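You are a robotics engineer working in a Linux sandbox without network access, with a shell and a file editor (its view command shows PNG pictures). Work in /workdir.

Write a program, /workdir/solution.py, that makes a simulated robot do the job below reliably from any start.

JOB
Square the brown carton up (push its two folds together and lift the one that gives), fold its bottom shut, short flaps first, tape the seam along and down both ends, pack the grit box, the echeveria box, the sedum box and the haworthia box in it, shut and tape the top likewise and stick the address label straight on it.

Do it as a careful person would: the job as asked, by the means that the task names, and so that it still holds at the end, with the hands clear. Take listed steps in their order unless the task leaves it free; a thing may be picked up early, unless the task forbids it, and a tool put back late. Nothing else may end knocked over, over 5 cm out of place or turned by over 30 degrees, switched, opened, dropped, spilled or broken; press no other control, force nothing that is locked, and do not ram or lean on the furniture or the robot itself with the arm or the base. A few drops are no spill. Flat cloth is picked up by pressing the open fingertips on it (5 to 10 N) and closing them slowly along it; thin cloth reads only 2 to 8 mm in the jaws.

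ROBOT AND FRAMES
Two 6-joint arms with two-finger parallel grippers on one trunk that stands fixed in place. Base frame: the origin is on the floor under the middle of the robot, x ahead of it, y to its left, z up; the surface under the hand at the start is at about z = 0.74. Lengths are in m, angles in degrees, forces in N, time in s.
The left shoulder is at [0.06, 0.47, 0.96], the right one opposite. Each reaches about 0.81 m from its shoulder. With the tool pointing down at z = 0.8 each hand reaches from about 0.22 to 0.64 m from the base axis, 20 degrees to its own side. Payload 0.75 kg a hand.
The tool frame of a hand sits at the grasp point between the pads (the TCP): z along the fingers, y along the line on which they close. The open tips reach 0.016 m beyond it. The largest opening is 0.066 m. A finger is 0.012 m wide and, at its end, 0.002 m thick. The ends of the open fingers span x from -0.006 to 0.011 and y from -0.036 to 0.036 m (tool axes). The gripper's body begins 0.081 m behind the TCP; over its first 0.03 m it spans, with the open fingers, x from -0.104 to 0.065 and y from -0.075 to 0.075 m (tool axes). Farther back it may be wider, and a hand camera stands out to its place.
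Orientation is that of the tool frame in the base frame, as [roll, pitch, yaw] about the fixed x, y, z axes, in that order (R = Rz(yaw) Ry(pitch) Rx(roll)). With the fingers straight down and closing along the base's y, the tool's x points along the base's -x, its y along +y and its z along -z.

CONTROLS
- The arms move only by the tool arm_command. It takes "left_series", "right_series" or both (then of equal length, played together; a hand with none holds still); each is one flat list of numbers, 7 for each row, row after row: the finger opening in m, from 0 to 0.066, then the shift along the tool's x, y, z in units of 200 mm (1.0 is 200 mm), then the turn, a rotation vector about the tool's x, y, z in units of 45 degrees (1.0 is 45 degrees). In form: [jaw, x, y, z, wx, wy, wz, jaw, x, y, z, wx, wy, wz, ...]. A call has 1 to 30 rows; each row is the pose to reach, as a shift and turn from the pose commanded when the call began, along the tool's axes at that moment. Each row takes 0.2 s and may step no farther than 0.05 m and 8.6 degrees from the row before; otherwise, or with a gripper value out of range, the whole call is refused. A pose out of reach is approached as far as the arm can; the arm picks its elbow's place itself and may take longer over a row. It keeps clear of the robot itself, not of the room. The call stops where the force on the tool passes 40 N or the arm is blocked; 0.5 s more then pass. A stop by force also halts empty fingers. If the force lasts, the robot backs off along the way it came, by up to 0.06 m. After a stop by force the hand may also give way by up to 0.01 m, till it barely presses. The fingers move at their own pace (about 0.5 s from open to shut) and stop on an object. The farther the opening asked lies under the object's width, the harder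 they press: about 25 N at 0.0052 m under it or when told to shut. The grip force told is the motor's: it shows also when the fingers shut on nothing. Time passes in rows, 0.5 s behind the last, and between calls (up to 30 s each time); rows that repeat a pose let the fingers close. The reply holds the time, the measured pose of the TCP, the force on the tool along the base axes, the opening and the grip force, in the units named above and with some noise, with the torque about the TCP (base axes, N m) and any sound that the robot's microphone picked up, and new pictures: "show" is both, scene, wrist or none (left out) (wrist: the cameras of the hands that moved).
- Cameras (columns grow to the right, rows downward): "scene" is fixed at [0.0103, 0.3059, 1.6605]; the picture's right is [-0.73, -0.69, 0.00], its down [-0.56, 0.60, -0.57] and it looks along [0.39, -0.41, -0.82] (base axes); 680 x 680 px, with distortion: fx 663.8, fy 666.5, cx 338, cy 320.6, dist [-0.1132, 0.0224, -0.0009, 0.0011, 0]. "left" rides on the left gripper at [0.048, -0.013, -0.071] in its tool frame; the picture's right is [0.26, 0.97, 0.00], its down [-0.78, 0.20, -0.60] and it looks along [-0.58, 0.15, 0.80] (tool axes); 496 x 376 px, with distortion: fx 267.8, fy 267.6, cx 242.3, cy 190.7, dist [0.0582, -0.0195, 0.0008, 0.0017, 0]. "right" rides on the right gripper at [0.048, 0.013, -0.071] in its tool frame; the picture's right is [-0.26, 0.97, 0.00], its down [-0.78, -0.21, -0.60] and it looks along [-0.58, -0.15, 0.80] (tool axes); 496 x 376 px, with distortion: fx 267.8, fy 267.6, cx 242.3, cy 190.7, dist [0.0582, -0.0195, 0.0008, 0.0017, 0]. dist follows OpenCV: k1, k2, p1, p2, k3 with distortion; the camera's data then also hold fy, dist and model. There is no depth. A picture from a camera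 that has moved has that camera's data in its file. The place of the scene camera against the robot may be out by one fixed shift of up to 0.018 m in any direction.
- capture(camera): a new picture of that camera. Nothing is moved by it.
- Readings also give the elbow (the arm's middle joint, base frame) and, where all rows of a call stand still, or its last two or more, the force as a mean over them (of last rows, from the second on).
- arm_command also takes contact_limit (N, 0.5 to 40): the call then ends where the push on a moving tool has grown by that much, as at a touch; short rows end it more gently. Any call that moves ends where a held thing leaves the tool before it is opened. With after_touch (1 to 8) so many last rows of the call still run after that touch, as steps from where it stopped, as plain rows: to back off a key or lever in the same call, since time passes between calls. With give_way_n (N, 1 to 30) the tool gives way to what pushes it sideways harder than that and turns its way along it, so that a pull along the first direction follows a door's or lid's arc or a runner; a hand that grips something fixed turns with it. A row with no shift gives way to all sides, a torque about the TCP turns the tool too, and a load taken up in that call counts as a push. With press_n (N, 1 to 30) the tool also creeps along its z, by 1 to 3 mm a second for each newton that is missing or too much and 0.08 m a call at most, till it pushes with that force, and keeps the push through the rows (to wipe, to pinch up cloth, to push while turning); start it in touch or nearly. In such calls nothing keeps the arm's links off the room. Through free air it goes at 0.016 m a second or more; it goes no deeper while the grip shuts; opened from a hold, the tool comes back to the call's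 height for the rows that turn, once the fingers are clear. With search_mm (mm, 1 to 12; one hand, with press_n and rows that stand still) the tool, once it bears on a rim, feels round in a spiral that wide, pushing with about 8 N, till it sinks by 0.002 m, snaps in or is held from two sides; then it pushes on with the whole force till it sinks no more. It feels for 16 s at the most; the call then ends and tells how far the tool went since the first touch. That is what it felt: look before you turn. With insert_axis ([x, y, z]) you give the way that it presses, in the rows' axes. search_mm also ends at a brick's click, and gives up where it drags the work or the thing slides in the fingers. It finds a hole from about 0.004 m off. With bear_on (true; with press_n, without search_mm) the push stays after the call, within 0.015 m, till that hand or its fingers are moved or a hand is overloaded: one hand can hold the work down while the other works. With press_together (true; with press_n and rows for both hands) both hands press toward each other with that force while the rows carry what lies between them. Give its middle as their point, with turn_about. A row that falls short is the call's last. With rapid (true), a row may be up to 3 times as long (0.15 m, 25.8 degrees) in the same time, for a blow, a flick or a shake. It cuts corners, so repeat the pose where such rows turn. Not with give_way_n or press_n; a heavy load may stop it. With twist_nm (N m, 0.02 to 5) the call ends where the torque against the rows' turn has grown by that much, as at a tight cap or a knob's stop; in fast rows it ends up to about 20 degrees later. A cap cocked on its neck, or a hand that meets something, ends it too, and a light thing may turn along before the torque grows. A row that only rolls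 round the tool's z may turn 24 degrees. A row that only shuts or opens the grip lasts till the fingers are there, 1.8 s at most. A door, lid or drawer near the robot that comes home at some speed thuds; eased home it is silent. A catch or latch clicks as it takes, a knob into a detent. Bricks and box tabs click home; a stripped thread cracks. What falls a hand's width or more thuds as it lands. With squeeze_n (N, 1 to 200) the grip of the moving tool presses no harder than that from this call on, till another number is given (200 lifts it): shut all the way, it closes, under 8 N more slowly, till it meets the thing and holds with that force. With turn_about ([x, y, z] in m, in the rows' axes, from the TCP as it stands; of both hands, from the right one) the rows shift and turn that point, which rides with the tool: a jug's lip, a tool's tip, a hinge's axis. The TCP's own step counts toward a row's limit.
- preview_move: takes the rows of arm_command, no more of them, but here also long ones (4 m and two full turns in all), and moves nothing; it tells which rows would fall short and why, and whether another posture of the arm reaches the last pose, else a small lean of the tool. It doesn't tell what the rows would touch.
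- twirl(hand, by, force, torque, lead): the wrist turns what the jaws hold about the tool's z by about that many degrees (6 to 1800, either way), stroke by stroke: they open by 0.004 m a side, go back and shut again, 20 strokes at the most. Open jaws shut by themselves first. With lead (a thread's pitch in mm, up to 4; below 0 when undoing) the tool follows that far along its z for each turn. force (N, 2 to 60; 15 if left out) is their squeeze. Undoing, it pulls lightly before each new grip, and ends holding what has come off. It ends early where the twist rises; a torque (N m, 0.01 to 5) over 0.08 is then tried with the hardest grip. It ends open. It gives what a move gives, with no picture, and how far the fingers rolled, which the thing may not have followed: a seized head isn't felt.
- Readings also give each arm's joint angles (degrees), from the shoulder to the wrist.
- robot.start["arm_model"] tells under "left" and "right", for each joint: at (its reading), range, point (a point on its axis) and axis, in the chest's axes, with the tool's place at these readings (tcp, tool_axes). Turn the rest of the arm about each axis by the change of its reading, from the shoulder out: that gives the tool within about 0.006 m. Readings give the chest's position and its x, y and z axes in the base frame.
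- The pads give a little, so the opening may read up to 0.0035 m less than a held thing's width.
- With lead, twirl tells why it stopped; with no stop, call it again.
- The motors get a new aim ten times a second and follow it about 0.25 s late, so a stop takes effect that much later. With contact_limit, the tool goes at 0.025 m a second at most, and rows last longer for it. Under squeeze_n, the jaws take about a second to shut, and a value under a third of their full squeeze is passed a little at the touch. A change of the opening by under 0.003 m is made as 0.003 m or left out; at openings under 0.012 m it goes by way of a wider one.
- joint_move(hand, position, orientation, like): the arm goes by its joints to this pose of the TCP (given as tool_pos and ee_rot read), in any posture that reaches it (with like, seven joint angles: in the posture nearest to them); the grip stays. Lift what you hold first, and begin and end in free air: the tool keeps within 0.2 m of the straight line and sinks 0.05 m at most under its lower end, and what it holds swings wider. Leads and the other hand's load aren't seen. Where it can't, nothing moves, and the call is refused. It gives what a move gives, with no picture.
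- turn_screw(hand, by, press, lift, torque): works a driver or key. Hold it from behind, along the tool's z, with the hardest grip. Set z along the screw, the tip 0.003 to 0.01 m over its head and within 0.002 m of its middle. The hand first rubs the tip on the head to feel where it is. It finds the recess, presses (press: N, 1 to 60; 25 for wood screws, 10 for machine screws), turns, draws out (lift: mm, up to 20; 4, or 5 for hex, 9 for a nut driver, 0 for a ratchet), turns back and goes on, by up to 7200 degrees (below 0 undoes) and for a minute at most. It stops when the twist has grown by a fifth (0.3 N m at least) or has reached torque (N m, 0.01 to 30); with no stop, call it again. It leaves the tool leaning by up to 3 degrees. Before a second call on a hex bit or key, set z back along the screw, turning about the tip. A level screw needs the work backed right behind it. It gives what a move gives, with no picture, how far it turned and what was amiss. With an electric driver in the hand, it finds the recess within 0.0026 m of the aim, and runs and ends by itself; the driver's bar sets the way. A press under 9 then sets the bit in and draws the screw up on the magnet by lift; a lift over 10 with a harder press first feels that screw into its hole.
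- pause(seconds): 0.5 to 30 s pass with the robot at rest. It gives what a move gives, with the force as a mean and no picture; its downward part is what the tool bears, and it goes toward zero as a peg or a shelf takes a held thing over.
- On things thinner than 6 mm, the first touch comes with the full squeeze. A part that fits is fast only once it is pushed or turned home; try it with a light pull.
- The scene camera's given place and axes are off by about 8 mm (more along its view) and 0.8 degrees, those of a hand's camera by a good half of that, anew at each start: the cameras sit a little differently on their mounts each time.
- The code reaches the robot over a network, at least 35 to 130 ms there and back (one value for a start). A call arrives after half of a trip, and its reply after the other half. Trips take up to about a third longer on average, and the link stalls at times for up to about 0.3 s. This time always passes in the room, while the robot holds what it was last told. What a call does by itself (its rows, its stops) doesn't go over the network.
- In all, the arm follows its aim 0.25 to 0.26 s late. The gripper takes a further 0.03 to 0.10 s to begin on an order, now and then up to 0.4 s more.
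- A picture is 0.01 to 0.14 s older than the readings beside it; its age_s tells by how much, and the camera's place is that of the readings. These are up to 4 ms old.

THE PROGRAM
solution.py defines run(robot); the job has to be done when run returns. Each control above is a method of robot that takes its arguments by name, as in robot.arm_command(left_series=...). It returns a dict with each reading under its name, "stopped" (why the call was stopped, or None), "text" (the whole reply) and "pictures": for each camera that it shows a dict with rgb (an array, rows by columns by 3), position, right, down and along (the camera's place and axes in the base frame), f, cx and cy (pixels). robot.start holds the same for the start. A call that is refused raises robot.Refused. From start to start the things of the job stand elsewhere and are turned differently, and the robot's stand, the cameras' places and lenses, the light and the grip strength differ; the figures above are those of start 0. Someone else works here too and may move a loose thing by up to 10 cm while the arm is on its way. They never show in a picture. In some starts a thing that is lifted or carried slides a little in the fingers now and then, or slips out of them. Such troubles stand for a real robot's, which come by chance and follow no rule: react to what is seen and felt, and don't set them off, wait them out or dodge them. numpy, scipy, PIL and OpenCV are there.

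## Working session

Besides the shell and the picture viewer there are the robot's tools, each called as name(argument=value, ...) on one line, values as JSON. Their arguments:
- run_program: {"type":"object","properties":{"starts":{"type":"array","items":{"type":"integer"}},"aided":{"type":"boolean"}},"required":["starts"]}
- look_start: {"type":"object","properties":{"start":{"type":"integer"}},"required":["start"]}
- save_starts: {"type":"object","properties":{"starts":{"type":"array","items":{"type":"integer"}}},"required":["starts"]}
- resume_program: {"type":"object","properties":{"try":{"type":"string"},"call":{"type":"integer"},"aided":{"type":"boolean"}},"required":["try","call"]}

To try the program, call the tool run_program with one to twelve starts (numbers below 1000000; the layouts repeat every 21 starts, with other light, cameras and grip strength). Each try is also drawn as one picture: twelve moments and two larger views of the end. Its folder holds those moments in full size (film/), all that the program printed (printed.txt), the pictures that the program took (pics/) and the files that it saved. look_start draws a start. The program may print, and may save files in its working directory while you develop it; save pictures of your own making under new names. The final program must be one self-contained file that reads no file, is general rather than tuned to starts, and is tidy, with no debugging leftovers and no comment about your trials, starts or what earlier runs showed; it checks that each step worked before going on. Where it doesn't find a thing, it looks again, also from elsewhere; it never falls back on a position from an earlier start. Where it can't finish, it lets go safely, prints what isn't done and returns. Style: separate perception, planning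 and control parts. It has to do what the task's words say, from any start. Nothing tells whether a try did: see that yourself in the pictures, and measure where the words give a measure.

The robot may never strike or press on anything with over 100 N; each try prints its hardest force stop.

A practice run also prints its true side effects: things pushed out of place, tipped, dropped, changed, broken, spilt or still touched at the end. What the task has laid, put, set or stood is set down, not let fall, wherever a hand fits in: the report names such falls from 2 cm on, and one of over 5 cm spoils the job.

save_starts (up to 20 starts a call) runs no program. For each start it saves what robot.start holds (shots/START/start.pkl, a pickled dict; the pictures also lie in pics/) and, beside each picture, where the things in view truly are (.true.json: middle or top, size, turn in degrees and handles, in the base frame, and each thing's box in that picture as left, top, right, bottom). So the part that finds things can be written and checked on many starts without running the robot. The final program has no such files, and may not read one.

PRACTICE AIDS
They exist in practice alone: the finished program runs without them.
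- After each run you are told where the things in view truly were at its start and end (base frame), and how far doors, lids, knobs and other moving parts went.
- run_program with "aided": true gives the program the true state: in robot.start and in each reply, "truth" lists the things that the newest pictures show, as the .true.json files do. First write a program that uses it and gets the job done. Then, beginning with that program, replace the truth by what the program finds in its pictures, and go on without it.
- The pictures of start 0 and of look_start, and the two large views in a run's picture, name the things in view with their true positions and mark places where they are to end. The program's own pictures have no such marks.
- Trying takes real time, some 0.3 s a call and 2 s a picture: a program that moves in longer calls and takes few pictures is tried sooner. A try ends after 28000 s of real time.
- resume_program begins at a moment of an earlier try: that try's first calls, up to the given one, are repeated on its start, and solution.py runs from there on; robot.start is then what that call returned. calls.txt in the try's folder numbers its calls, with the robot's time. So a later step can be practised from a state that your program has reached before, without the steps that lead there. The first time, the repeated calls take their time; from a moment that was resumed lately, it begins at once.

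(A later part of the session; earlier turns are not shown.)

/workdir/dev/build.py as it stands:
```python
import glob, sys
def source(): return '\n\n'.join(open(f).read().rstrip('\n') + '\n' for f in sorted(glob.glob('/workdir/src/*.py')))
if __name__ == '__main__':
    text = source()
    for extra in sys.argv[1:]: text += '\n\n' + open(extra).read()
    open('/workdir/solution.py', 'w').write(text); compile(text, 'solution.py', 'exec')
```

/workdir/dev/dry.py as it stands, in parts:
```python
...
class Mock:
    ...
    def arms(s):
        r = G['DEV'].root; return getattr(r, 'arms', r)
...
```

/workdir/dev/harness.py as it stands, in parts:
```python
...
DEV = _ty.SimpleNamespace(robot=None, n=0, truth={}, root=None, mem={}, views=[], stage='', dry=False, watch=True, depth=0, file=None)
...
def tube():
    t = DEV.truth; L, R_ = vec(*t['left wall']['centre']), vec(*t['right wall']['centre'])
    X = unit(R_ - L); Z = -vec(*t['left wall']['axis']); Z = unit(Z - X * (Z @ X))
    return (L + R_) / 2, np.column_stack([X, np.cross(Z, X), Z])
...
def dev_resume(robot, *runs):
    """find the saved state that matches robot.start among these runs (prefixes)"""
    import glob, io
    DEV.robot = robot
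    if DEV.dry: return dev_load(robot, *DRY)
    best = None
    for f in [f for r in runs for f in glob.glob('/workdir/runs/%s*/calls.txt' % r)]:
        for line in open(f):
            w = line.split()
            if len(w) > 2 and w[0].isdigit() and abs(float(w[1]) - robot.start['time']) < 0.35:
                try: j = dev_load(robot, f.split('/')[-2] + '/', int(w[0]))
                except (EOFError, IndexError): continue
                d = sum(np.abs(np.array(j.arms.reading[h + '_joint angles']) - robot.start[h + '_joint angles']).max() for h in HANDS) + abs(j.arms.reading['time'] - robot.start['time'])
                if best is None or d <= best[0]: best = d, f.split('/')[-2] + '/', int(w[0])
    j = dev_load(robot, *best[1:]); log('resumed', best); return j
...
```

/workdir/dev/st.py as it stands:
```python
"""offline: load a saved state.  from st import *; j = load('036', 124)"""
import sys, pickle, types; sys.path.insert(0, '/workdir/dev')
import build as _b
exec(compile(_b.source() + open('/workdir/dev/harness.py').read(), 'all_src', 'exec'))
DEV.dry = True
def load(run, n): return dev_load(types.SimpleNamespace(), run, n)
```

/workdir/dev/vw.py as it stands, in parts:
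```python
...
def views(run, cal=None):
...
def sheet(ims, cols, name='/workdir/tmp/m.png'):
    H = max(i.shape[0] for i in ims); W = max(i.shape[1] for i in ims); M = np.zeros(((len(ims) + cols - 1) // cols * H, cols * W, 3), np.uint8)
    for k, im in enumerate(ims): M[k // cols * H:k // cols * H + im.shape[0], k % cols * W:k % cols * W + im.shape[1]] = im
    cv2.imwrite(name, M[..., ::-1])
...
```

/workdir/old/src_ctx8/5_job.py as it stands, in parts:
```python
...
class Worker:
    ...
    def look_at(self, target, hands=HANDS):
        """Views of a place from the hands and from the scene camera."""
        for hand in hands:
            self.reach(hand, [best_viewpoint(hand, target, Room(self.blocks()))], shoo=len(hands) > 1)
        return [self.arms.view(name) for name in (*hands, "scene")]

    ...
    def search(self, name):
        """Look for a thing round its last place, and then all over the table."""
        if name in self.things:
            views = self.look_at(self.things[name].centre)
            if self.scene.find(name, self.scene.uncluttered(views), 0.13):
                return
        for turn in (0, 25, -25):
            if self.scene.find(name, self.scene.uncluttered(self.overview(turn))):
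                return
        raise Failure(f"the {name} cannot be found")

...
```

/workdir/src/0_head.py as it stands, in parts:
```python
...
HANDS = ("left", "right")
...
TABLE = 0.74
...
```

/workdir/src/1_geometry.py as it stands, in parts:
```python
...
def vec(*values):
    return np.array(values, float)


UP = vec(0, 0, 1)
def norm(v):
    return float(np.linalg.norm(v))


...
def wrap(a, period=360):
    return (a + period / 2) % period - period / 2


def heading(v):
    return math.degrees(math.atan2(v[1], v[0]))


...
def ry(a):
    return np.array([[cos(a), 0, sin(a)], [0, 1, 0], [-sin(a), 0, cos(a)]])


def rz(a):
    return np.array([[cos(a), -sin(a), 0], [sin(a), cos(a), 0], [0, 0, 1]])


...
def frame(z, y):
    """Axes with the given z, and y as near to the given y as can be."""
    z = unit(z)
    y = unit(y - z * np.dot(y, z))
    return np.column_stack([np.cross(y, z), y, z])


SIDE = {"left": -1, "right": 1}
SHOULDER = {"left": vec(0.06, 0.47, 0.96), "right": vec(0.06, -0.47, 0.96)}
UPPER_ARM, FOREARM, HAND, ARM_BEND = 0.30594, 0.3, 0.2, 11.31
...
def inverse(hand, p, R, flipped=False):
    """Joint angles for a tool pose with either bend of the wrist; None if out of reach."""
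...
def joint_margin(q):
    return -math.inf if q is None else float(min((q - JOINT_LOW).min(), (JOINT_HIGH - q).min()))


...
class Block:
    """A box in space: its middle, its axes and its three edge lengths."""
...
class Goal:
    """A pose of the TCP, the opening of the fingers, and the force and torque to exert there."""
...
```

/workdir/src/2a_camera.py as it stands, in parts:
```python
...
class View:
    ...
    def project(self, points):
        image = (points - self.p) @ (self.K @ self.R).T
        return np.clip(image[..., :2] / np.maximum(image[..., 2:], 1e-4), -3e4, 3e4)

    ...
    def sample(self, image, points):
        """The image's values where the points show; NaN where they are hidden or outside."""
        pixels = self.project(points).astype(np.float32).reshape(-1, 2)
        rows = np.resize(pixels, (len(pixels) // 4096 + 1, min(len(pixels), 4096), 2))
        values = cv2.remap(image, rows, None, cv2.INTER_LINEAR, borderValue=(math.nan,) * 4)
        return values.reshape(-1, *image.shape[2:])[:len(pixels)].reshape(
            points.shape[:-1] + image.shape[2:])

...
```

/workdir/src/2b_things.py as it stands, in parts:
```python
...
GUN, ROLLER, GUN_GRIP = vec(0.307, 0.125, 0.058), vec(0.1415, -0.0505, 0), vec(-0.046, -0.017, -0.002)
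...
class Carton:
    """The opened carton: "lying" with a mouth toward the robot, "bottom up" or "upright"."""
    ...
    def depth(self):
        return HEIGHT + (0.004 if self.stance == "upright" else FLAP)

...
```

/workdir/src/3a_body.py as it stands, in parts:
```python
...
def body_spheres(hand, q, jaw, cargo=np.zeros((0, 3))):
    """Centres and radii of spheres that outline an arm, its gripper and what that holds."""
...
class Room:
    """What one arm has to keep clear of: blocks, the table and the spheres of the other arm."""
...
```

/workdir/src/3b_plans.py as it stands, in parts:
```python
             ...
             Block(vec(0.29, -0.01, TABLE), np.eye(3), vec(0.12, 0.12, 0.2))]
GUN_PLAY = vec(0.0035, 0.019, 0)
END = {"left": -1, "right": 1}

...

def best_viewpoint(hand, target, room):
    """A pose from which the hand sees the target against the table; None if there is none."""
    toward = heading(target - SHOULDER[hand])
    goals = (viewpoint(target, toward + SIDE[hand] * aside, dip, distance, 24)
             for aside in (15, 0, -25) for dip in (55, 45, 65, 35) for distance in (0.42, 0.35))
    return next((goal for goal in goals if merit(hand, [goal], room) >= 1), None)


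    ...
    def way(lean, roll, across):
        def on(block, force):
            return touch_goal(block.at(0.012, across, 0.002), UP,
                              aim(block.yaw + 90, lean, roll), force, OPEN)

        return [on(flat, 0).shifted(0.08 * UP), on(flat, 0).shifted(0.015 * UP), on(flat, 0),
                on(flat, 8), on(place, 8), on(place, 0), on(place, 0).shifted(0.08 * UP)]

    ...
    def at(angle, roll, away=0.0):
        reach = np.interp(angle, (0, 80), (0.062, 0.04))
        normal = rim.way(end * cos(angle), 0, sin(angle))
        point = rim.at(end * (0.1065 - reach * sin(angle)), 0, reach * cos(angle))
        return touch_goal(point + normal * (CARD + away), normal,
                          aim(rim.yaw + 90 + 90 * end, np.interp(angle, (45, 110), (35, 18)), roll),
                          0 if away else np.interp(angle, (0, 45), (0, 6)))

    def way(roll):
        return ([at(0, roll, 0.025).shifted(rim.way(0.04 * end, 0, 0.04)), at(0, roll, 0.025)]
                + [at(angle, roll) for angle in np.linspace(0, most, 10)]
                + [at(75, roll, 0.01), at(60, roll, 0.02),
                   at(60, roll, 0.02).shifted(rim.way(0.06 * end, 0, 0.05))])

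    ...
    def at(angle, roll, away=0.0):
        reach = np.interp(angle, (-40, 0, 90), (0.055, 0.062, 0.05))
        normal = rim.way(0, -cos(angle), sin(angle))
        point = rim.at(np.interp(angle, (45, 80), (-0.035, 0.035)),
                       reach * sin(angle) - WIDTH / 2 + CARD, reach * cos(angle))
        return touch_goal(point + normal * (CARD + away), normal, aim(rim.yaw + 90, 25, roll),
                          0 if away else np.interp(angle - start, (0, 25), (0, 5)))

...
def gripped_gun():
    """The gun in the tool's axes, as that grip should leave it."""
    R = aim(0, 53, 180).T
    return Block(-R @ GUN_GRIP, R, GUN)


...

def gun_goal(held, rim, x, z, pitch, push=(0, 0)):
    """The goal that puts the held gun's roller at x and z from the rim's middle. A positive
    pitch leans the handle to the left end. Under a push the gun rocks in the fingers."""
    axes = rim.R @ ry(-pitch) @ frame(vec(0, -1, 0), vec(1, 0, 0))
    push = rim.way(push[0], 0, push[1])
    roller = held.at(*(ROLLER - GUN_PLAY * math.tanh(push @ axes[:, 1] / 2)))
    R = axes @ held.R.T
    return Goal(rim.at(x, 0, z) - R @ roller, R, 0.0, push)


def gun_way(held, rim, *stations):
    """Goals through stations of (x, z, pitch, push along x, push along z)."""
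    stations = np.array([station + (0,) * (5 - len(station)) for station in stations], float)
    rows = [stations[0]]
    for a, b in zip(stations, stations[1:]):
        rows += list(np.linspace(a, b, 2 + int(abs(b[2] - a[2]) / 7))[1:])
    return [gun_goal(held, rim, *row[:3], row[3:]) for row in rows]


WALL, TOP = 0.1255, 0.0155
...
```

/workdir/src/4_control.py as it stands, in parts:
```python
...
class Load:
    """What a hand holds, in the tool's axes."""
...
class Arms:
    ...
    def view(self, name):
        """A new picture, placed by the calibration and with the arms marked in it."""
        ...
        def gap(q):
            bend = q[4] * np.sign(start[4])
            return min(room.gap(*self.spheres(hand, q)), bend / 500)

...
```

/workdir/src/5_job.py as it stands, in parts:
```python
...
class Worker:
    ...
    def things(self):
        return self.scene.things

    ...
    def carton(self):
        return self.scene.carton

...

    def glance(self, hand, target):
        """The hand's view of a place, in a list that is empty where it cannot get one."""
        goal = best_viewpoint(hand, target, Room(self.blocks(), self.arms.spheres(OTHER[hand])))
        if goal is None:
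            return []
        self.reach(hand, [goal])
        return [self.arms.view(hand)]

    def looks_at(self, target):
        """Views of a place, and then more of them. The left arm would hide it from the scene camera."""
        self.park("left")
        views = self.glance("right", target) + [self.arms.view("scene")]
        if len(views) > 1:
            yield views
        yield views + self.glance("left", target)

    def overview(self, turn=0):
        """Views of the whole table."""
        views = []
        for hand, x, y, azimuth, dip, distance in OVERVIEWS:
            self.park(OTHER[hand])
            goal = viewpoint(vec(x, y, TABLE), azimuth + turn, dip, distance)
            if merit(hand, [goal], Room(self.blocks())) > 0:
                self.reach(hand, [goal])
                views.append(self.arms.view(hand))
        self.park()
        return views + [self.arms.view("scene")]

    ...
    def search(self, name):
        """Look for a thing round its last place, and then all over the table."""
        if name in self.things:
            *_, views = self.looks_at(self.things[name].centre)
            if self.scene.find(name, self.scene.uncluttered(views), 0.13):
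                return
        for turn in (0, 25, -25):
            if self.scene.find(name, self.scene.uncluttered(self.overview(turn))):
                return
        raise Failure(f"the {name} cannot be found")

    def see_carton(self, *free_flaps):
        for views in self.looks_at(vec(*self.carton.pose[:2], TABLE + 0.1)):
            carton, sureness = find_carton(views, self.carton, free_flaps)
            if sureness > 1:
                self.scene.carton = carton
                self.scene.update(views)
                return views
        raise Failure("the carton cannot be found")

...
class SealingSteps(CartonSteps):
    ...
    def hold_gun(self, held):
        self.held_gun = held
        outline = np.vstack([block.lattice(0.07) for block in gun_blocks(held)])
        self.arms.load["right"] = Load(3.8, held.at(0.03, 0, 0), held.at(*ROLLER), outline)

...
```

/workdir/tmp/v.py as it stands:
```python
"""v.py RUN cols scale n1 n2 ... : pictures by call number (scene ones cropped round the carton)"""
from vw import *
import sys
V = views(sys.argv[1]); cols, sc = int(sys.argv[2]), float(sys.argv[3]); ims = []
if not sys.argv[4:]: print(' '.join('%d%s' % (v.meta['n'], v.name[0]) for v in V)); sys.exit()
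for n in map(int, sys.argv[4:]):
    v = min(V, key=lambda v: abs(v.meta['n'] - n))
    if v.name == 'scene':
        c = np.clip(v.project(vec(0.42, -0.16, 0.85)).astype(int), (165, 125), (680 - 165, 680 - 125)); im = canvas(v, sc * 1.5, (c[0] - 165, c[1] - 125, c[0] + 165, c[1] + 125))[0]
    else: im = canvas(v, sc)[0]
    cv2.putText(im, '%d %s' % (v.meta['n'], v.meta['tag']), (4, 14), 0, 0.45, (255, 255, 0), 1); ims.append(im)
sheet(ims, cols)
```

```bash
cd /workdir && grep -n "^76[2-6] " runs/066*/calls.txt | cut -c1-150; head -5 runs/066*/calls.txt | cut -c1-200; cat runs/067*/log.txt | tail -12
```

```text
762:762 946.3 s capture
763:763 949.4 s arm_command
764:764 949.4 s capture
765:765 950.6 s joint_move
766:766 951.7 s joint_move
1 1.2 s joint_move
2 2.4 s joint_move
3 3.6 s joint_move
4 4.8 s joint_move
5 5.9 s joint_move
0 Traceback (most recent call last):
  File "solution.py", line 2462, in run
    try: trial(robot)
         ~~~~~^^^^^^^
  File "solution.py", line 2494, in trial
    j = dev_resume(robot, '066'); j.set_flaps({NEAR: -40})
  File "solution.py", line 2485, in dev_resume
    j = dev_load(robot, *best[1:]); log('resumed', best); return j
                         ~~~~^^^^
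TypeError: 'NoneType' object is not subscriptable
```

```bash
cd /workdir && sed -i "s/abs(float(w\[1\]) - robot.start\['time'\]) < 0.35/abs(float(w[1]) - robot.start['time']) < 2.5/" dev/harness.py && grep -c "< 2.5" dev/harness.py && cat runs/067*/calls.txt | tail -3 && ./go 13
```

```text
1
762 945.7 s capture
763 948.7 s arm_command
764 948.8 s capture
end at call 908 real 2 s
dry run ok, calls up to 908
```

resume_program(try="066_start10", call=764, aided=true)

```text
start 10: the program ran to its end; ended at 1232 s after 192 calls; force stops 0; side effects: none; picture: runs/068_start10/film.png
truly, at the start (base frame, m): brown carton middle [0.44, -0.105, 0.742], turned -76.0 degrees; grit box middle [0.581, 0.243, 0.756], turned -111.0 degrees; brown carton inside top [0.399, -0.115, 0.818], turned -76.0 degrees; echeveria box middle [0.383, 0.095, 0.76], turned -169.0 degrees; sedum box middle [0.444, 0.252, 0.76], turned 82.0 degrees; haworthia box middle [0.525, 0.133, 0.76], turned 48.0 degrees; address label middle [0.667, 0.105, 0.815], turned -87.0 degrees; brown carton left bottom flap middle [0.352, -0.091, 0.748], turned to 0.0 degrees (shut 90.0, open 0.0); brown carton front bottom flap middle [0.356, -0.126, 0.742], turned to 0.0 degrees (shut 90.0, open 0.0); brown carton left wall middle [0.432, -0.071, 0.748], turned to 2.0 degrees (shut 90.0, open 0.0); brown carton left top flap middle [0.512, -0.051, 0.748], turned to 0.0 degrees (shut 90.0, open 0.0); brown carton back bottom flap middle [0.392, -0.271, 0.751], turned to 0.0 degrees (shut 90.0, open 0.0); brown carton front top flap middle [0.524, -0.084, 0.742], turned to 0.0 degrees (shut 90.0, open 0.0); brown carton back wall middle [0.476, -0.25, 0.751], turned to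 178.0 degrees (shut 90.0, open 0.0); brown carton right bottom flap middle [0.405, -0.304, 0.744], turned to -0.0 degrees (shut 90.0, open 0.0); brown carton right wall middle [0.485, -0.285, 0.744], turned to 2.0 degrees (shut 90.0, open 0.0)
truly, at the end (base frame, m): brown carton middle [0.459, -0.104, 0.79], turned -47.0 degrees; address label middle [0.421, -0.132, 0.84], turned -137.0 degrees; brown carton right top flap middle [0.453, -0.207, 0.834], turned to 89.9 degrees (shut 90.0, open 0.0); brown carton back top flap middle [0.371, -0.179, 0.838], turned to 90.1 degrees (shut 90.0, open 0.0); brown carton back wall middle [0.344, -0.205, 0.79], turned to 88.0 degrees (shut 90.0, open 0.0); brown carton right wall middle [0.478, -0.236, 0.79], turned to 92.0 degrees (shut 90.0, open 0.0); red tape gun middle [0.622, -0.527, 0.769], turned 0.0 degrees; brown carton front top flap middle [0.431, -0.13, 0.838], turned to 90.2 degrees (shut 90.0, open 0.0)
truly, parts that move: brown carton left bottom flap turns from 90 (shut) to 0 (open) degrees: 0 at the start, 0 to 89.8 on the way, 89.7 at the end; brown carton front bottom flap turns from 90 (shut) to 0 (open) degrees: 0 at the start, 0 to 90.1 on the way, 90 at the end; brown carton left wall turns from 90 (shut) to 0 (open) degrees: 2 at the start, 2 to 92.4 on the way, 92 at the end; brown carton left top flap turns from 90 (shut) to 0 (open) degrees: 0 at the start, 0 to 116.7 on the way, 89.9 at the end; brown carton back bottom flap turns from 90 (shut) to 0 (open) degrees: 0 at the start, 0 to 90.1 on the way, 90 at the end; brown carton front top flap turns from 90 (shut) to 0 (open) degrees: 0 at the start, -28.6 to 90.3 on the way, 90.2 at the end; brown carton back wall turns from 90 (shut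) to 0 (open) degrees: 178 at the start, 87.6 to 178 on the way, 88 at the end; brown carton right bottom flap turns from 90 (shut) to 0 (open) degrees: -0 at the start, -0 to 89.8 on the way, 89.7 at the end
end at call 956 real 402 s
```

```bash
cd /workdir && grep -v "see .* update" runs/068*/log.txt | sed -E 's/ Z\[-?0\.0 -?0\.0 -?1\.0\]//; s/ [0-9.]+s$//; s/(b|f|l|r)(b|t)f=/\1/g; s/ +/ /g; s/fold_//; s/_flaps//' | cut -c1-175
```

```text
764 resumed (np.float64(1.0000000000000255), '066_start10/', 764)
764 == see_carton t=949
770 find_carton [408 -152] -45.8 skew -3 flaps [ 0. -31. 0. -40.] sure 1.19 | [407 -148 790] -46 b-40 f-21 l0 lw=92 r0
770 == short t=954
782 find_carton [407 -151] -45.8 skew -3 flaps [ 0. -31. 0. -40.] sure 1.32 | [407 -148 790] -46 b-40 f-21 l0 lw=92 r0
784 short L e[-1 1 0] F[-3 6 0] w0 R e[-1 1 -2] F[9 2 0] w0 | [407 -148 790] -46 b-40 f-21 l0 lw=92 r0
786 short L e[-2 0 -3] F[6 -9 3] w0 R e[-2 1 -2] F[-2 3 5] w0 | [407 -148 790] -46 b-40 f-21 l116 lw=92 r116
789 short L e[3 -1 -1] F[4 -7 -1] w0 R e[-1 -1 2] F[-9 -2 -1] w0 | [407 -148 790] -46 b-40 f-21 l70 lw=92 r72
799 find_carton [408 -151] -45.9 skew -2 flaps [ 75. -32. 75. -42.] sure 1.33 | [407 -148 790] -46 b-40 f-21 l70 lw=92 r72
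799 == long t=997
810 find_carton [408 -151] -47.4 skew -2 flaps [ 75. -32. 75. -42.] sure 1.38 | [407 -148 790] -46 b-40 f-21 l70 lw=92 r72
812 long L e[-2 0 2] F[-4 3 2] w50 | [407 -148 790] -46 b-40 f-21 l70 lw=92 r72
814 long R e[2 3 6] F[1 0 6] w59 | [406 -149 790] -46 b-40 f-21 l84 lw=92 r92
816 long L e[2 2 0] F[-2 4 0] w3 | [406 -149 790] -46 b-40 f-29 l85 lw=92? r92
818 long L e[6 6 -1] F[-1 8 6] w3 | [408 -148 790] -47 b-40 f37 l86 lw=92 r93
820 long R e[-1 1 0] F[-1 0 -2] w66 | [405 -150 790] -45 b-40 f36 l82 lw=92 r88
822 long L e[1 1 1] F[-1 6 6] w3 | [405 -150 790] -45 b-40 f62 l87 lw=92 r89
826 long R e[1 1 -1] F[0 0 3] w0 | [405 -150 790] -45 b-40 f63 l87 lw=92 r89
828 long L e[-3 -2 -1] F[1 1 3] w3 R e[-7 6 -2] F[-4 2 6] w0 | [401 -156 790] -46 b89 f64 l90 lw=92 r90
830 long L e[-4 -3 -2] F[1 -5 -2] w2 | [401 -156 790] -46 b90 f42 l90 lw=92 r90
832 long L e[-2 0 -4] F[1 -4 -2] w19 | [401 -156 790] -46 b90 f36 l90 lw=92 r90
834 long L e[1 0 -1] F[1 -4 -4] w19 | [401 -156 790] -46 b90 f36 l90 lw=92 r90
836 long L e[1 0 0] F[2 -2 -4] w66 | [401 -156 790] -46 b90 f36 l90 lw=92 r90
843 long L e[9 5 -2] F[2 -2 14] w66 | [401 -156 790] -46 b90 f88 l90 lw=92 r90
845 long R e[-2 1 -1] F[3 2 -1] w0 | [401 -156 790] -46 b90 f88 l90 lw=92 r90
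845 == tape t=1056
852 find_carton [405 -160] -47.1 skew -2 flaps [90 90 90 90] sure 1.48 | [401 -156 790] -46 b90 f89 l90 lw=92 r90
858 see gun refit approach 1 [606 -532] -1.8 sure 1.77 err [0 -4] 0
860 take_gun R e[0 1 -1] F[-3 0 3] w45 | [401 -156 790] -46 b90 f89 l90 lw=92 r90
862 take_gun R e[0 0 -1] F[-2 0 2] w22 | [401 -156 790] -46 b90 f89 l90 lw=92 r90
864 take_gun R e[0 -2 -3] F[5 -2 -8] w22 | [401 -156 790] -46 b90 f89 l90 lw=92 r90
867 glide R e[0 -1 -4] F[2 0 -7] w22 | [401 -156 790] -46 b90 f89 l90 lw=92 r90
870 find_held_gun roller [104 35 153] was [114 34 149] sure 1.48 true [105 36 158] True
872 roll R e[-2 1 5] F[-10 1 -4] w22 roller true [161 0 -52] est [159 -1 -48] tool [106 34 158]
873 ODD arm_command {'heard': 'rip'}
874 roll R e[-1 -3 -4] F[12 -6 -7] w22 roller true [126 -1 -56] est [116 -2 -39] tool [108 21 161]
875 ODD arm_command {'heard': 'snap, rip, rip'}
876 ODD arm_command {'heard': 'rip'}
877 roll R e[1 -4 3] F[2 -1 2] w22 roller true [93 1 11] est [87 -2 17] tool [106 36 159]
879 roll_and_feel R e[1 -4 0] F[2 0 2] w22 roller true [92 0 11] est [86 -2 17] tool [106 36 159]
880 ODD arm_command {'heard': 'rip'}
881 roll R e[-3 1 -1] F[0 -1 -2] w22 roller true [7 0 12] est [2 -3 18] tool [106 36 159]
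883 tape L e[-2 1 -2] F[-3 1 18] w0 | [400 -155 790] -46 b90 f90 l90 lw=92 r90
884 ODD arm_command {'heard': 'rip, rip, rip'}
885 ODD arm_command {'heard': 'rip, rip'}
886 roll R e[-3 3 -3] F[-7 15 -4] w24 roller true [-126 0 -16] est [-118 1 2] tool [105 58 150]
888 roll_and_feel R e[1 0 3] F[-3 -4 -5] w24 roller true [-126 -1 -11] est [-119 1 8] tool [107 58 150]
889 ODD arm_command {'heard': 'rip, snap, rip'}
890 roll R e[0 0 1] F[-4 6 -3] w24 roller true [-125 -1 -57] est [-119 0 -39] tool [106 57 151]
891 ODD arm_command {'heard': 'rip, snap'}
892 roll R e[-5 4 5] F[-2 10 -2] w24 roller true [-135 1 -51] est [-121 3 -39] tool [108 59 150]
894 roll R e[2 2 -2] F[4 6 -2] w22 roller true [-57 4 83] est [-55 1 91] tool [107 44 159]
896 tape L e[0 2 -5] F[-1 1 -2] w0 | [401 -156 790] -46 b90 f90 l90 lw=92 r90
900 glide R e[-1 0 0] F[-2 0 0] w22 | [401 -156 790] -46 b90 f90 l90 lw=92 r90
902 put_gun_back R e[-2 0 -1] F[-2 0 -1] w22 | [401 -156 790] -46 b90 f90 l90 lw=92 r90
904 put_gun_back R e[0 -1 7] F[-17 2 22] w22 | [401 -156 790] -46 b90 f90 l90 lw=92 r90
906 let_go R e[-1 -1 6] F[0 1 0] w45 | [401 -156 790] -46 b90 f90 l90 lw=92 r90
908 let_go R e[0 -1 0] F[4 -1 -3] w45 | [401 -156 790] -46 b90 f90 l90 lw=92 r90
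919 find_carton [403 -160] -46.3 skew -2 flaps [90. 80. 90. 66.] sure 1.33 | [401 -156 790] -46 b90 f90 l90 lw=92 r90
919 == stick_label t=1178
927 stick_label L e[0 -1 3] F[-5 6 3] w35 | [401 -156 790] -46 b90 f90 l90 lw=92 r90
929 stick_label L e[0 -1 5] F[-6 4 3] w0 | [401 -156 790] -46 b90 f90 l90 lw=92 r90
930 MOVED address label [0.668, 0.105, 0.819] -87.0 -> [0.595, 0.103, 0.906] -87.0 tilt 25 since 929 hand 0.16
931 stick_label L e[1 0 -2] F[5 -5 -2] w0 | [401 -156 790] -46 b90 f90 l90 lw=92 r90
932 MOVED address label [0.595, 0.103, 0.906] -87.0 -> [0.423, -0.13, 0.918] -136.0 tilt 20 since 931 hand 0.29
933 stick_label L e[0 1 2] F[-3 6 1] w0 | [401 -156 790] -46 b90 f90 l90 lw=92 r90
934 MOVED address label [0.422, -0.13, 0.918] -136.0 -> [0.421, -0.133, 0.846] -136.0 tilt 3 since 933 hand 0.08
935 stick_label L e[-2 0 -3] F[0 0 -2] w0 | [401 -155 790] -46 b90 f90 l90 lw=92 r90
941 stick_label R e[0 1 0] F[3 0 10] w29 | [401 -156 790] -46 b90 f90 l90 lw=92 r90
943 stick_label L e[2 1 -1] F[3 -5 -3] w8 | [401 -154 790] -47 b90 f90 l90 lw=92 r90
945 stick_label R e[1 -2 -2] F[1 0 -3] w30 | [401 -154 790] -47 b90 f90 l90 lw=92 r90
955 find_carton [404 -159] -46.7 skew -2 flaps [90. 80. 90. 66.] sure 1.18 | [401 -154 790] -47 b90 f90 l90 lw=92 r90
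955 == park t=1230
```

View /workdir/runs/068_start10/film.png

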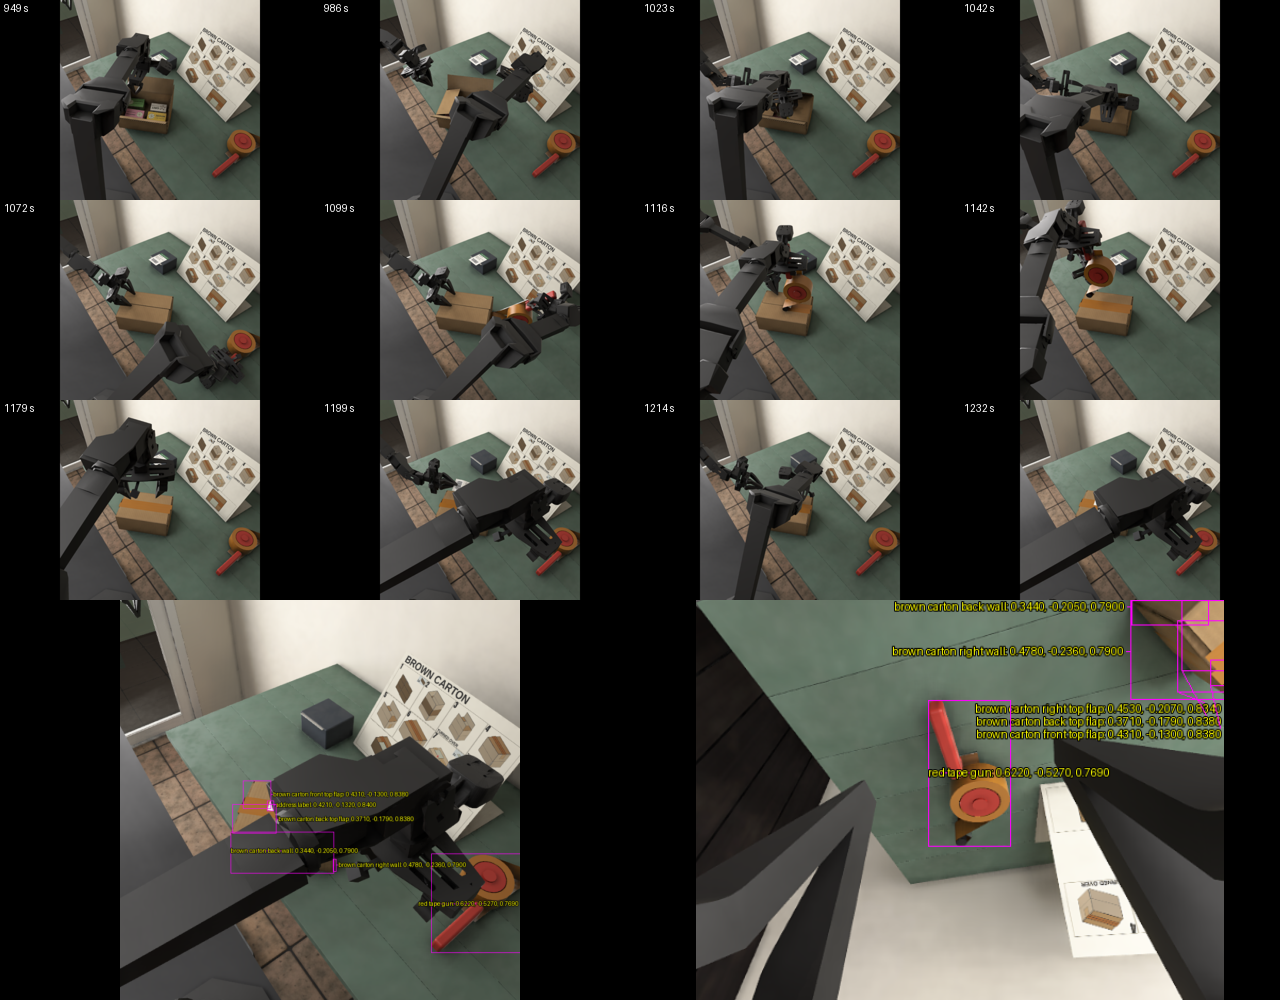

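```bash
cd /workdir && ./py tmp/v.py 068 4 0.5 | cut -c1-900;  ./py tmp/v.py 068 3 0.8 918 919 954 874 877 886 888 890 955
```

```text
769r 770s 780l 781r 782s 784s 786s 789s 798r 799s 808l 809r 810s 812s 814s 816s 818s 820s 822s 826s 828s 830s 832s 834s 836s 843s 845s 850r 851l 852s 858r 860s 862s 864s 867s 869l 870s 872s 874s 877s 879s 881s 883s 886s 888s 890s 892s 894s 896s 900s 902s 904s 906s 908s 918r 919s 927s 929s 931s 933s 935s 941s 943s 945s 954r 955s
```

View /workdir/tmp/m.png

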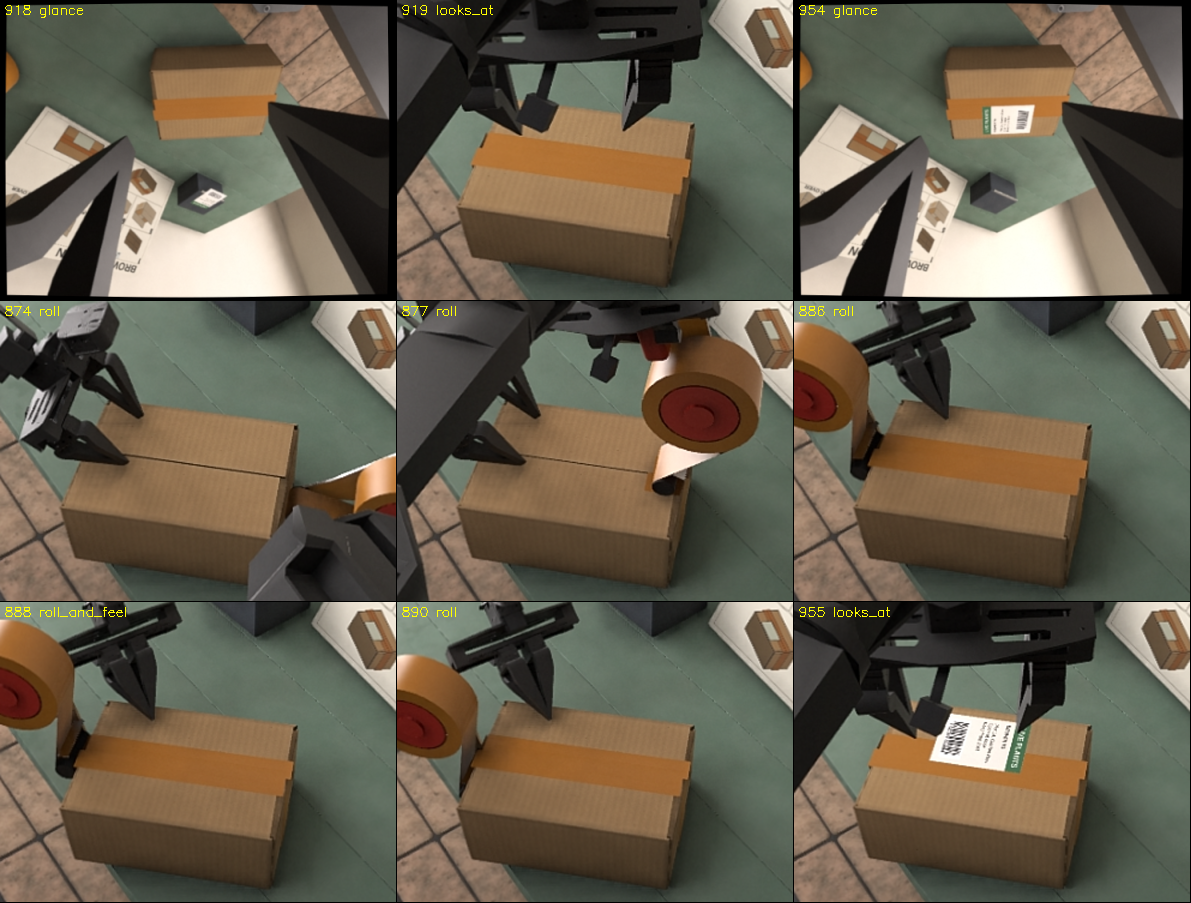

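```bash
cd /workdir && ./lg 066 366 400 | grep -v "see " | cut -c1-130; grep "ODD" runs/066*/log.txt | head -12; python3 - <<'E'
import pickle, glob, numpy as np
for s in range(21):
    try: d = pickle.load(open('/workdir/shots/%d/start.pkl' % s, 'rb'))
    except Exception as e: continue
    p = d['pictures']['scene']; print(s, np.round(p['position'], 2), np.round(p['along'], 2), round(p['f']), end=' | ' if s % 2 == 0 else '\n')
E
ls shots
```

```text
366 take_gun R e[-2 1 0] F[-3 0 2] w45 | [408 -162 864] -47 b90 f90 l90 lw=92 r90
368 take_gun R e[-1 0 0] F[-4 0 3] w22 | [408 -162 864] -47 b90 f90 l90 lw=92 r90
370 take_gun R e[-1 -1 -4] F[4 0 -9] w22 | [408 -162 864] -47 b90 f90 l90 lw=92 r90
373 glide R e[0 -1 1] F[-7 -2 -8] w22 | [408 -162 864] -47 b90 f90 l90 lw=92 r90
376 find_held_gun roller [116 34 148] was [114 34 149] sure 1.23 true [114 37 152] True
378 roll R e[-1 0 5] F[-12 2 -6] w22 roller true [160 4 -56] est [160 0 -48] tool [120 33 158]
380 roll R e[1 -1 -2] F[13 -6 -5] w23 roller true [125 2 -60] est [116 1 -39] tool [123 18 158]
381 ODD arm_command {'heard': 'rip, rip'}
383 roll R e[3 -5 9] F[6 2 9] w22 roller true [99 4 15] est [91 3 24] tool [122 35 155]
384 ODD arm_command {'heard': 'rip'}
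385 roll_and_feel R e[-1 -3 0] F[-4 -3 -4] w22 roller true [90 -4 14] est [82 -4 24] tool [123 36 155]
386 ODD arm_command {'heard': 'rip'}
387 roll R e[-4 2 -2] F[-2 -2 -4] w22 roller true [4 -4 15] est [-1 -3 25] tool [124 36 154]
389 tape L e[0 0 0] F[0 1 19] w0 | [408 -162 864] -47 b90 f90 l90 lw=92 r90
390 ODD arm_command {'heard': 'rip, rip, rip'}
391 ODD arm_command {'heard': 'rip, rip, rip'}
392 roll R e[-2 2 -5] F[-4 13 -5] w24 roller true [-127 -3 -12] est [-116 -1 8] tool [120 57 147]
394 roll_and_feel R e[-1 -1 -2] F[-3 1 -7] w24 roller true [-127 -4 -11] est [-116 -1 11] tool [121 59 147]
395 ODD arm_command {'heard': 'rip'}
396 roll R e[-1 -1 2] F[-5 6 -2] w24 roller true [-127 -4 -53] est [-116 -1 -32] tool [121 58 147]
397 ODD arm_command {'heard': 'snap'}
398 roll R e[-3 3 6] F[-3 10 0] w24 roller true [-134 2 -47] est [-116 3 -31] tool [120 59 149]
400 roll R e[1 0 -3] F[4 6 0] w22 roller true [-60 -2 85] est [-51 0 97] tool [123 45 155]
<run_path>.Failure: the carton cannot be found

381    ODD arm_command {'heard': 'rip, rip'}
384    ODD arm_command {'heard': 'rip'}
386    ODD arm_command {'heard': 'rip'}
390    ODD arm_command {'heard': 'rip, rip, rip'}
391    ODD arm_command {'heard': 'rip, rip, rip'}
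395    ODD arm_command {'heard': 'rip'}
397    ODD arm_command {'heard': 'snap'}
0 [0.01 0.31 1.66] [ 0.39 -0.41 -0.82] 664 | 1 [ 0.39 -0.56  1.62] [ 0.09  0.54 -0.83] 558
2 [ 0.2  -0.68  1.39] [ 0.43  0.64 -0.63] 706 | 3 [ 0.14 -0.65  1.89] [ 0.27  0.44 -0.85] 847
4 [ 0.33 -0.74  1.44] [ 0.21  0.72 -0.66] 611 | 5 [ 0.26 -0.52  1.6 ] [ 0.29  0.45 -0.85] 604
6 [ 0.04 -0.9   1.64] [ 0.42  0.61 -0.67] 847 | 7 [ 0.32 -0.7   1.46] [ 0.23  0.67 -0.71] 593
8 [ 0.27 -0.71  1.43] [ 0.27  0.66 -0.7 ] 572 | 9 [0.   0.51 1.9 ] [ 0.39 -0.47 -0.79] 847
10 [ 0.14 -0.58  1.48] [ 0.39  0.54 -0.75] 631 | 11 [ 0.38 -0.76  1.49] [ 0.09  0.7  -0.71] 582
12 [ 0.33 -0.76  1.41] [ 0.21  0.7  -0.68] 608 | 13 [ 0.36 -0.69  1.54] [ 0.12  0.62 -0.78] 589
14 [ 0.11 -0.71  1.82] [ 0.33  0.5  -0.8 ] 847 | 15 [ 0.4  -0.72  1.5 ] [ 0.13  0.66 -0.74] 581
16 [ 0.31 -0.61  1.61] [ 0.28  0.47 -0.84] 715 | 17 [ 0.13 -0.67  1.4 ] [ 0.44  0.63 -0.64] 571
18 [ 0.34 -0.65  1.43] [ 0.21  0.7  -0.68] 650 | 19 [ 0.34 -0.8   1.4 ] [ 0.2   0.73 -0.66] 571
0
1
10
11
12
13
14
15
16
17
18
19
2
3
4
5
6
7
8
9
```

```bash
cd /workdir && grep -h -i "snap" runs/0[34]*/printed.txt | cut -c1-220 | head -20; ls runs/068*/ ; ls runs/068*/pics | head -5; ./py tmp/v.py 068 4 0.5 > /dev/null; cat > tmp/z.py <<'E'
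"""z.py RUN cols scale half(mm) x y z(rim frame mm) n... : zoom on a place of the carton"""
from vw import *
import sys
V = {v.meta['n']: v for v in views(sys.argv[1])}; cols, px, half = int(sys.argv[2]), int(sys.argv[3]), float(sys.argv[4]) / 1000; at = np.array(sys.argv[5:8], float) / 1000; ims = []
for n in map(int, sys.argv[8:]):
    v = V[n]; DEV.truth = v.meta['truth']; c, K = tube(); R = rz(wrap(heading(K[:, 0]) + 48, 180) - 48); P = c + 0.048 * UP + R @ at
    u = v.project(P); r = half * v.K[0, 0] / ((P - v.p) @ v.R[2]); s = px / (2 * r)
    im = cv2.warpAffine(v.rgb, np.array([[s, 0, px / 2 - s * u[0]], [0, s, px / 2 - s * u[1]]]), (px, px), flags=cv2.INTER_CUBIC)
    cv2.putText(im, '%d %s' % (n, v.meta['tag']), (4, 14), 0, 0.45, (255, 255, 0), 1); ims.append(im)
sheet(ims, cols)
E
./py tmp/z.py 068 4 280 70 113 0 -20 874 877 881 886 894 919 918 955
```

```text
   call 226 {'heard': 'snap'}
   call 225 {'heard': 'snap, rip'}
   call 249 {'heard': 'snap'}
   call 239 {'heard': 'snap'}
calls.txt
film
film.png
log.txt
pics
printed.txt
solution.py
st.pkl
views.pkl
1002_scene.json
1002_scene.png
1004_scene.json
1004_scene.png
1006_scene.json
```

View /workdir/tmp/m.png

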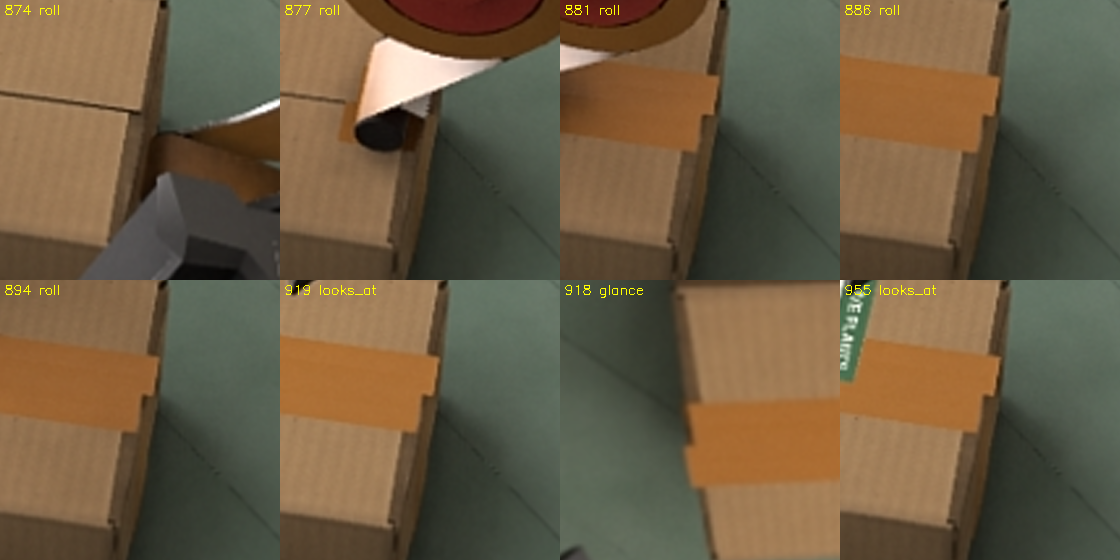

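```bash
cd /workdir && cat > tmp/board.py <<'E'
from vw import *
V = views('051_start3') + views('051_start19')
B = Block(vec(0.80, -0.19, 0.88), ry(28), vec(0, 0, 0))
def score(v):
    P = np.array([B.at(0, y, z) for y in (-0.2, 0.2) for z in (-0.12, 0.12)]); u = v.project(P)
    ok = np.isfinite(v.sample(v.colours, np.array([B.at(0, y, z) for y in np.linspace(-0.2, 0.2, 7) for z in np.linspace(-0.12, 0.12, 5)]))[:, 0]).mean()
    return ok ** 3 * cv2.contourArea(cv2.convexHull(np.float32(np.clip(u, -200, 900))))
V.sort(key=score, reverse=True); ims = []
for v in V[:2]:
    src = v.project(np.array([B.at(0, y, z) for y, z in ((0.27, 0.2), (-0.27, 0.2), (-0.27, -0.17), (0.27, -0.17))]))
    ims.append(cv2.warpPerspective(v.rgb, cv2.getPerspectiveTransform(np.float32(src), np.float32([(0, 0), (810, 0), (810, 555), (0, 555)])), (810, 555), flags=cv2.INTER_CUBIC))
sheet(ims, 1)
E
./py tmp/board.py
```

```text
(no output)
```

View /workdir/tmp/m.png

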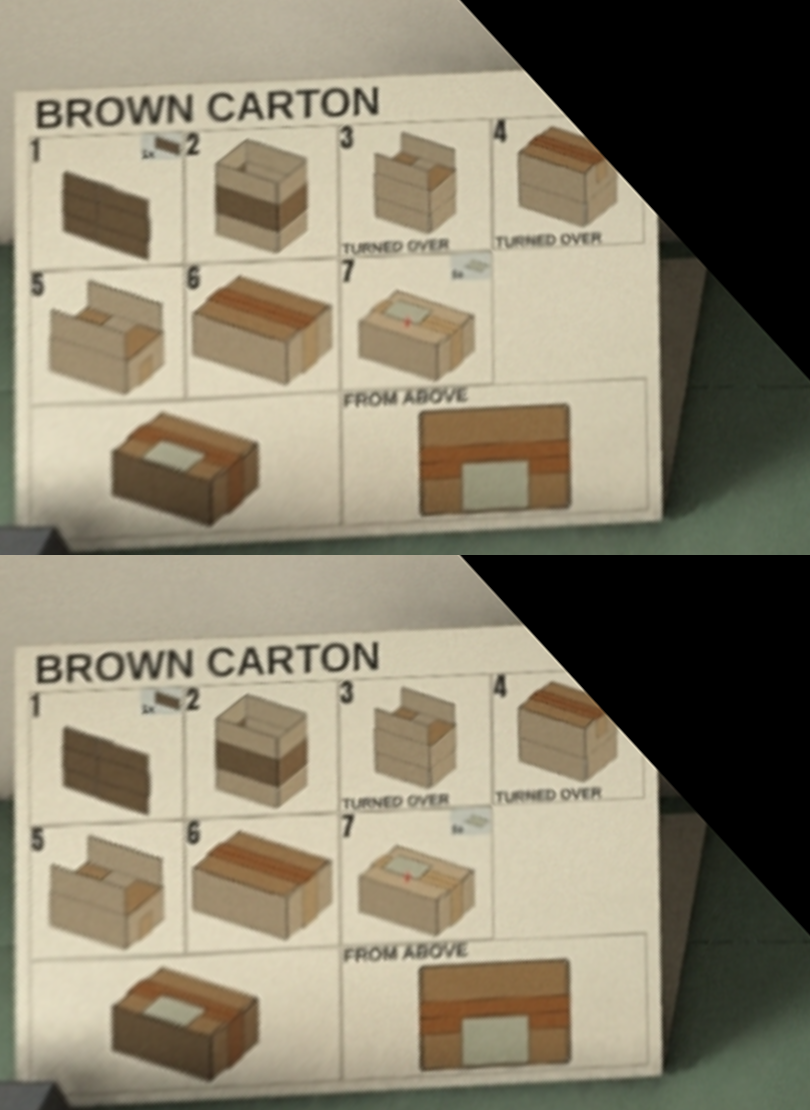

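```bash
cd /workdir && cat > tmp/sub.py <<'E'
def sub(f, a, b, n=1):
    f = '/workdir/src/' + f + '.py' if '/' not in f else f
    s = open(f).read(); assert s.count(a) >= 1, (f, a); open(f, 'w').write(s.replace(a, b) if n == 0 else s.replace(a, b, n))
def between(f, a, b, new):
    """replace from the start of a up to (not including) b"""
    f = '/workdir/src/' + f + '.py' if '/' not in f else f
    s = open(f).read(); i = s.index(a); k = s.index(b, i + len(a)) if b else len(s); open(f, 'w').write(s[:i] + new + s[k:])
E
cp tmp/sub.py dev/sub.py; ./py - <<'E'
from sub import *
between('3b_plans', 'def gun_goal(', 'def gun_way(', '''def gun_goal(held, rim, x, z, pitch, push=(0, 0)):
    """The goal that puts the held gun's roller at x and z from the rim's middle. A positive
    pitch leans the handle to the left end. The gun rocks in the fingers as on a spring."""
    axes = rim.R @ ry(-pitch) @ frame(vec(0, -1, 0), vec(1, 0, 0))
    push = rim.way(push[0], 0, push[1])
    torque = -(np.cross(GUN_CENTRE - GUN_GRIP, GUN_WEIGHT * axes[2])
               + np.cross(ROLLER - GUN_GRIP, push @ axes))
    rocked = held.R @ rz(GUN_GIVE * torque[2])
    R = axes @ rocked.T
    return Goal(rim.at(x, 0, z) - R @ (held.at(*GUN_GRIP) + rocked @ (ROLLER - GUN_GRIP)), R, 0.0, push)


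''')
sub('3b_plans', 'GUN_PLAY = vec(0.0035, 0.019, 0)\n', 'GUN_CENTRE, GUN_WEIGHT, GUN_GIVE = vec(0.03, 0, 0), 3.8, 6.3\n')
sub('5_job', 'Load(3.8, held.at(0.03, 0, 0),', 'Load(GUN_WEIGHT, held.at(*GUN_CENTRE),')
sub('2b_things', 'HEIGHT + (0.004 if', 'HEIGHT + (0.001 if')
between('5_job', '    def looks_at(', '    def overview(', '''    def look_at(self, target, aside=0):
        """Views of a place from the hands and from the scene camera."""
        views = [view for hand in HANDS for view in self.glance(hand, target, aside)]
        return views + [self.arms.view("scene")]

''')
sub('5_job', 'def glance(self, hand, target):', 'def glance(self, hand, target, aside=0):')
sub('5_job', 'best_viewpoint(hand, target, Room(', 'best_viewpoint(hand, target, aside, Room(')
sub('5_job', '*_, views = self.looks_at(self.things[name].centre)', 'views = self.look_at(self.things[name].centre)')
sub('5_job', '''        for views in self.looks_at(vec(*self.carton.pose[:2], TABLE + 0.1)):
''', '''        for aside in (0, 30):
            views = self.look_at(vec(*self.carton.pose[:2], TABLE + 0.1), aside)
''')
sub('3b_plans', 'def best_viewpoint(hand, target, room):', 'def best_viewpoint(hand, target, aside, room):')
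sub('3b_plans', '''toward + SIDE[hand] * aside, dip, distance, 24)
             for aside in (15, 0, -25) for''', '''toward + SIDE[hand] * (aside + turn), dip, distance, 24)
             for turn in (0, 20, -25) for''')
E
cat > tmp/a.py <<'E'
from st import *
held = gripped_gun()
for stance in ('bottom up', 'upright'):
    for pose in ((0.405, -0.155, -48), (0.405, -0.175, -48), (0.405, -0.175, -40), (0.42, -0.19, -40)):
        rim = Carton(stance, vec(*pose)).rim; out = []
        for z in (-0.004, -0.056):
          for pitch in (51, 58, 64, 70):
            g = gun_goal(held, rim, -WALL, z, pitch, (6, 0)); w = norm(g.p - HAND * g.R[:, 2] - SHOULDER['right'])
            qs = [inverse('right', g.p, g.R, f) for f in (0, 1)]
            q = qs[0]
            out.append('%d:%.3f%s' % (pitch, w, '' if q is None else '/%.0f/%.0f' % (joint_margin(q), 1000 * Room([]).gap(*body_spheres('right', q, 0.022)))))
        print(stance, pose, ' '.join(out))
print(np.round(qs[0]))
E
./py tmp/a.py
```

```text
bottom up (0.405, -0.155, -48) 51:0.551/33/129 58:0.560/28/124 64:0.567/23/119 70:0.574/18/114 51:0.537/32/127 58:0.549/26/109 64:0.559/20/86 70:0.569/14/62
bottom up (0.405, -0.175, -48) 51:0.532/34/132 58:0.541/31/128 64:0.548/28/124 70:0.554/24/114 51:0.517/36/130 58:0.529/30/109 64:0.539/25/86 70:0.549/19/62
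bottom up (0.405, -0.175, -40) 51:0.486/41/139 58:0.492/37/135 64:0.497/34/132 70:0.502/32/114 51:0.470/45/134 58:0.480/40/109 64:0.488/35/86 70:0.496/29/62
bottom up (0.42, -0.19, -40) 51:0.471/43/140 58:0.477/40/137 64:0.481/36/134 70:0.486/34/114 51:0.455/47/134 58:0.464/42/109 64:0.472/37/86 70:0.480/32/62
upright (0.405, -0.155, -48) 51:0.532/31/112 58:0.546/24/87 64:0.557/18/64 70:0.568/12/40 51:0.525/26/60 58:0.542/19/35 64:0.556/13/12 70:0.569/7/-12
upright (0.405, -0.175, -48) 51:0.513/35/112 58:0.526/28/87 64:0.537/23/64 70:0.548/17/40 51:0.505/30/60 58:0.522/23/35 64:0.536/18/12 70:0.550/11/-12
upright (0.405, -0.175, -40) 51:0.464/43/112 58:0.476/37/87 64:0.486/32/64 70:0.496/27/40 51:0.456/38/60 58:0.471/32/35 64:0.484/26/12 70:0.497/21/-12
upright (0.42, -0.19, -40) 51:0.449/46/112 58:0.460/40/87 64:0.469/35/64 70:0.479/30/40 51:0.440/41/60 58:0.455/34/35 64:0.468/29/12 70:0.481/23/-12
[ 97.  47.  86. -76.  89.  53.]
```

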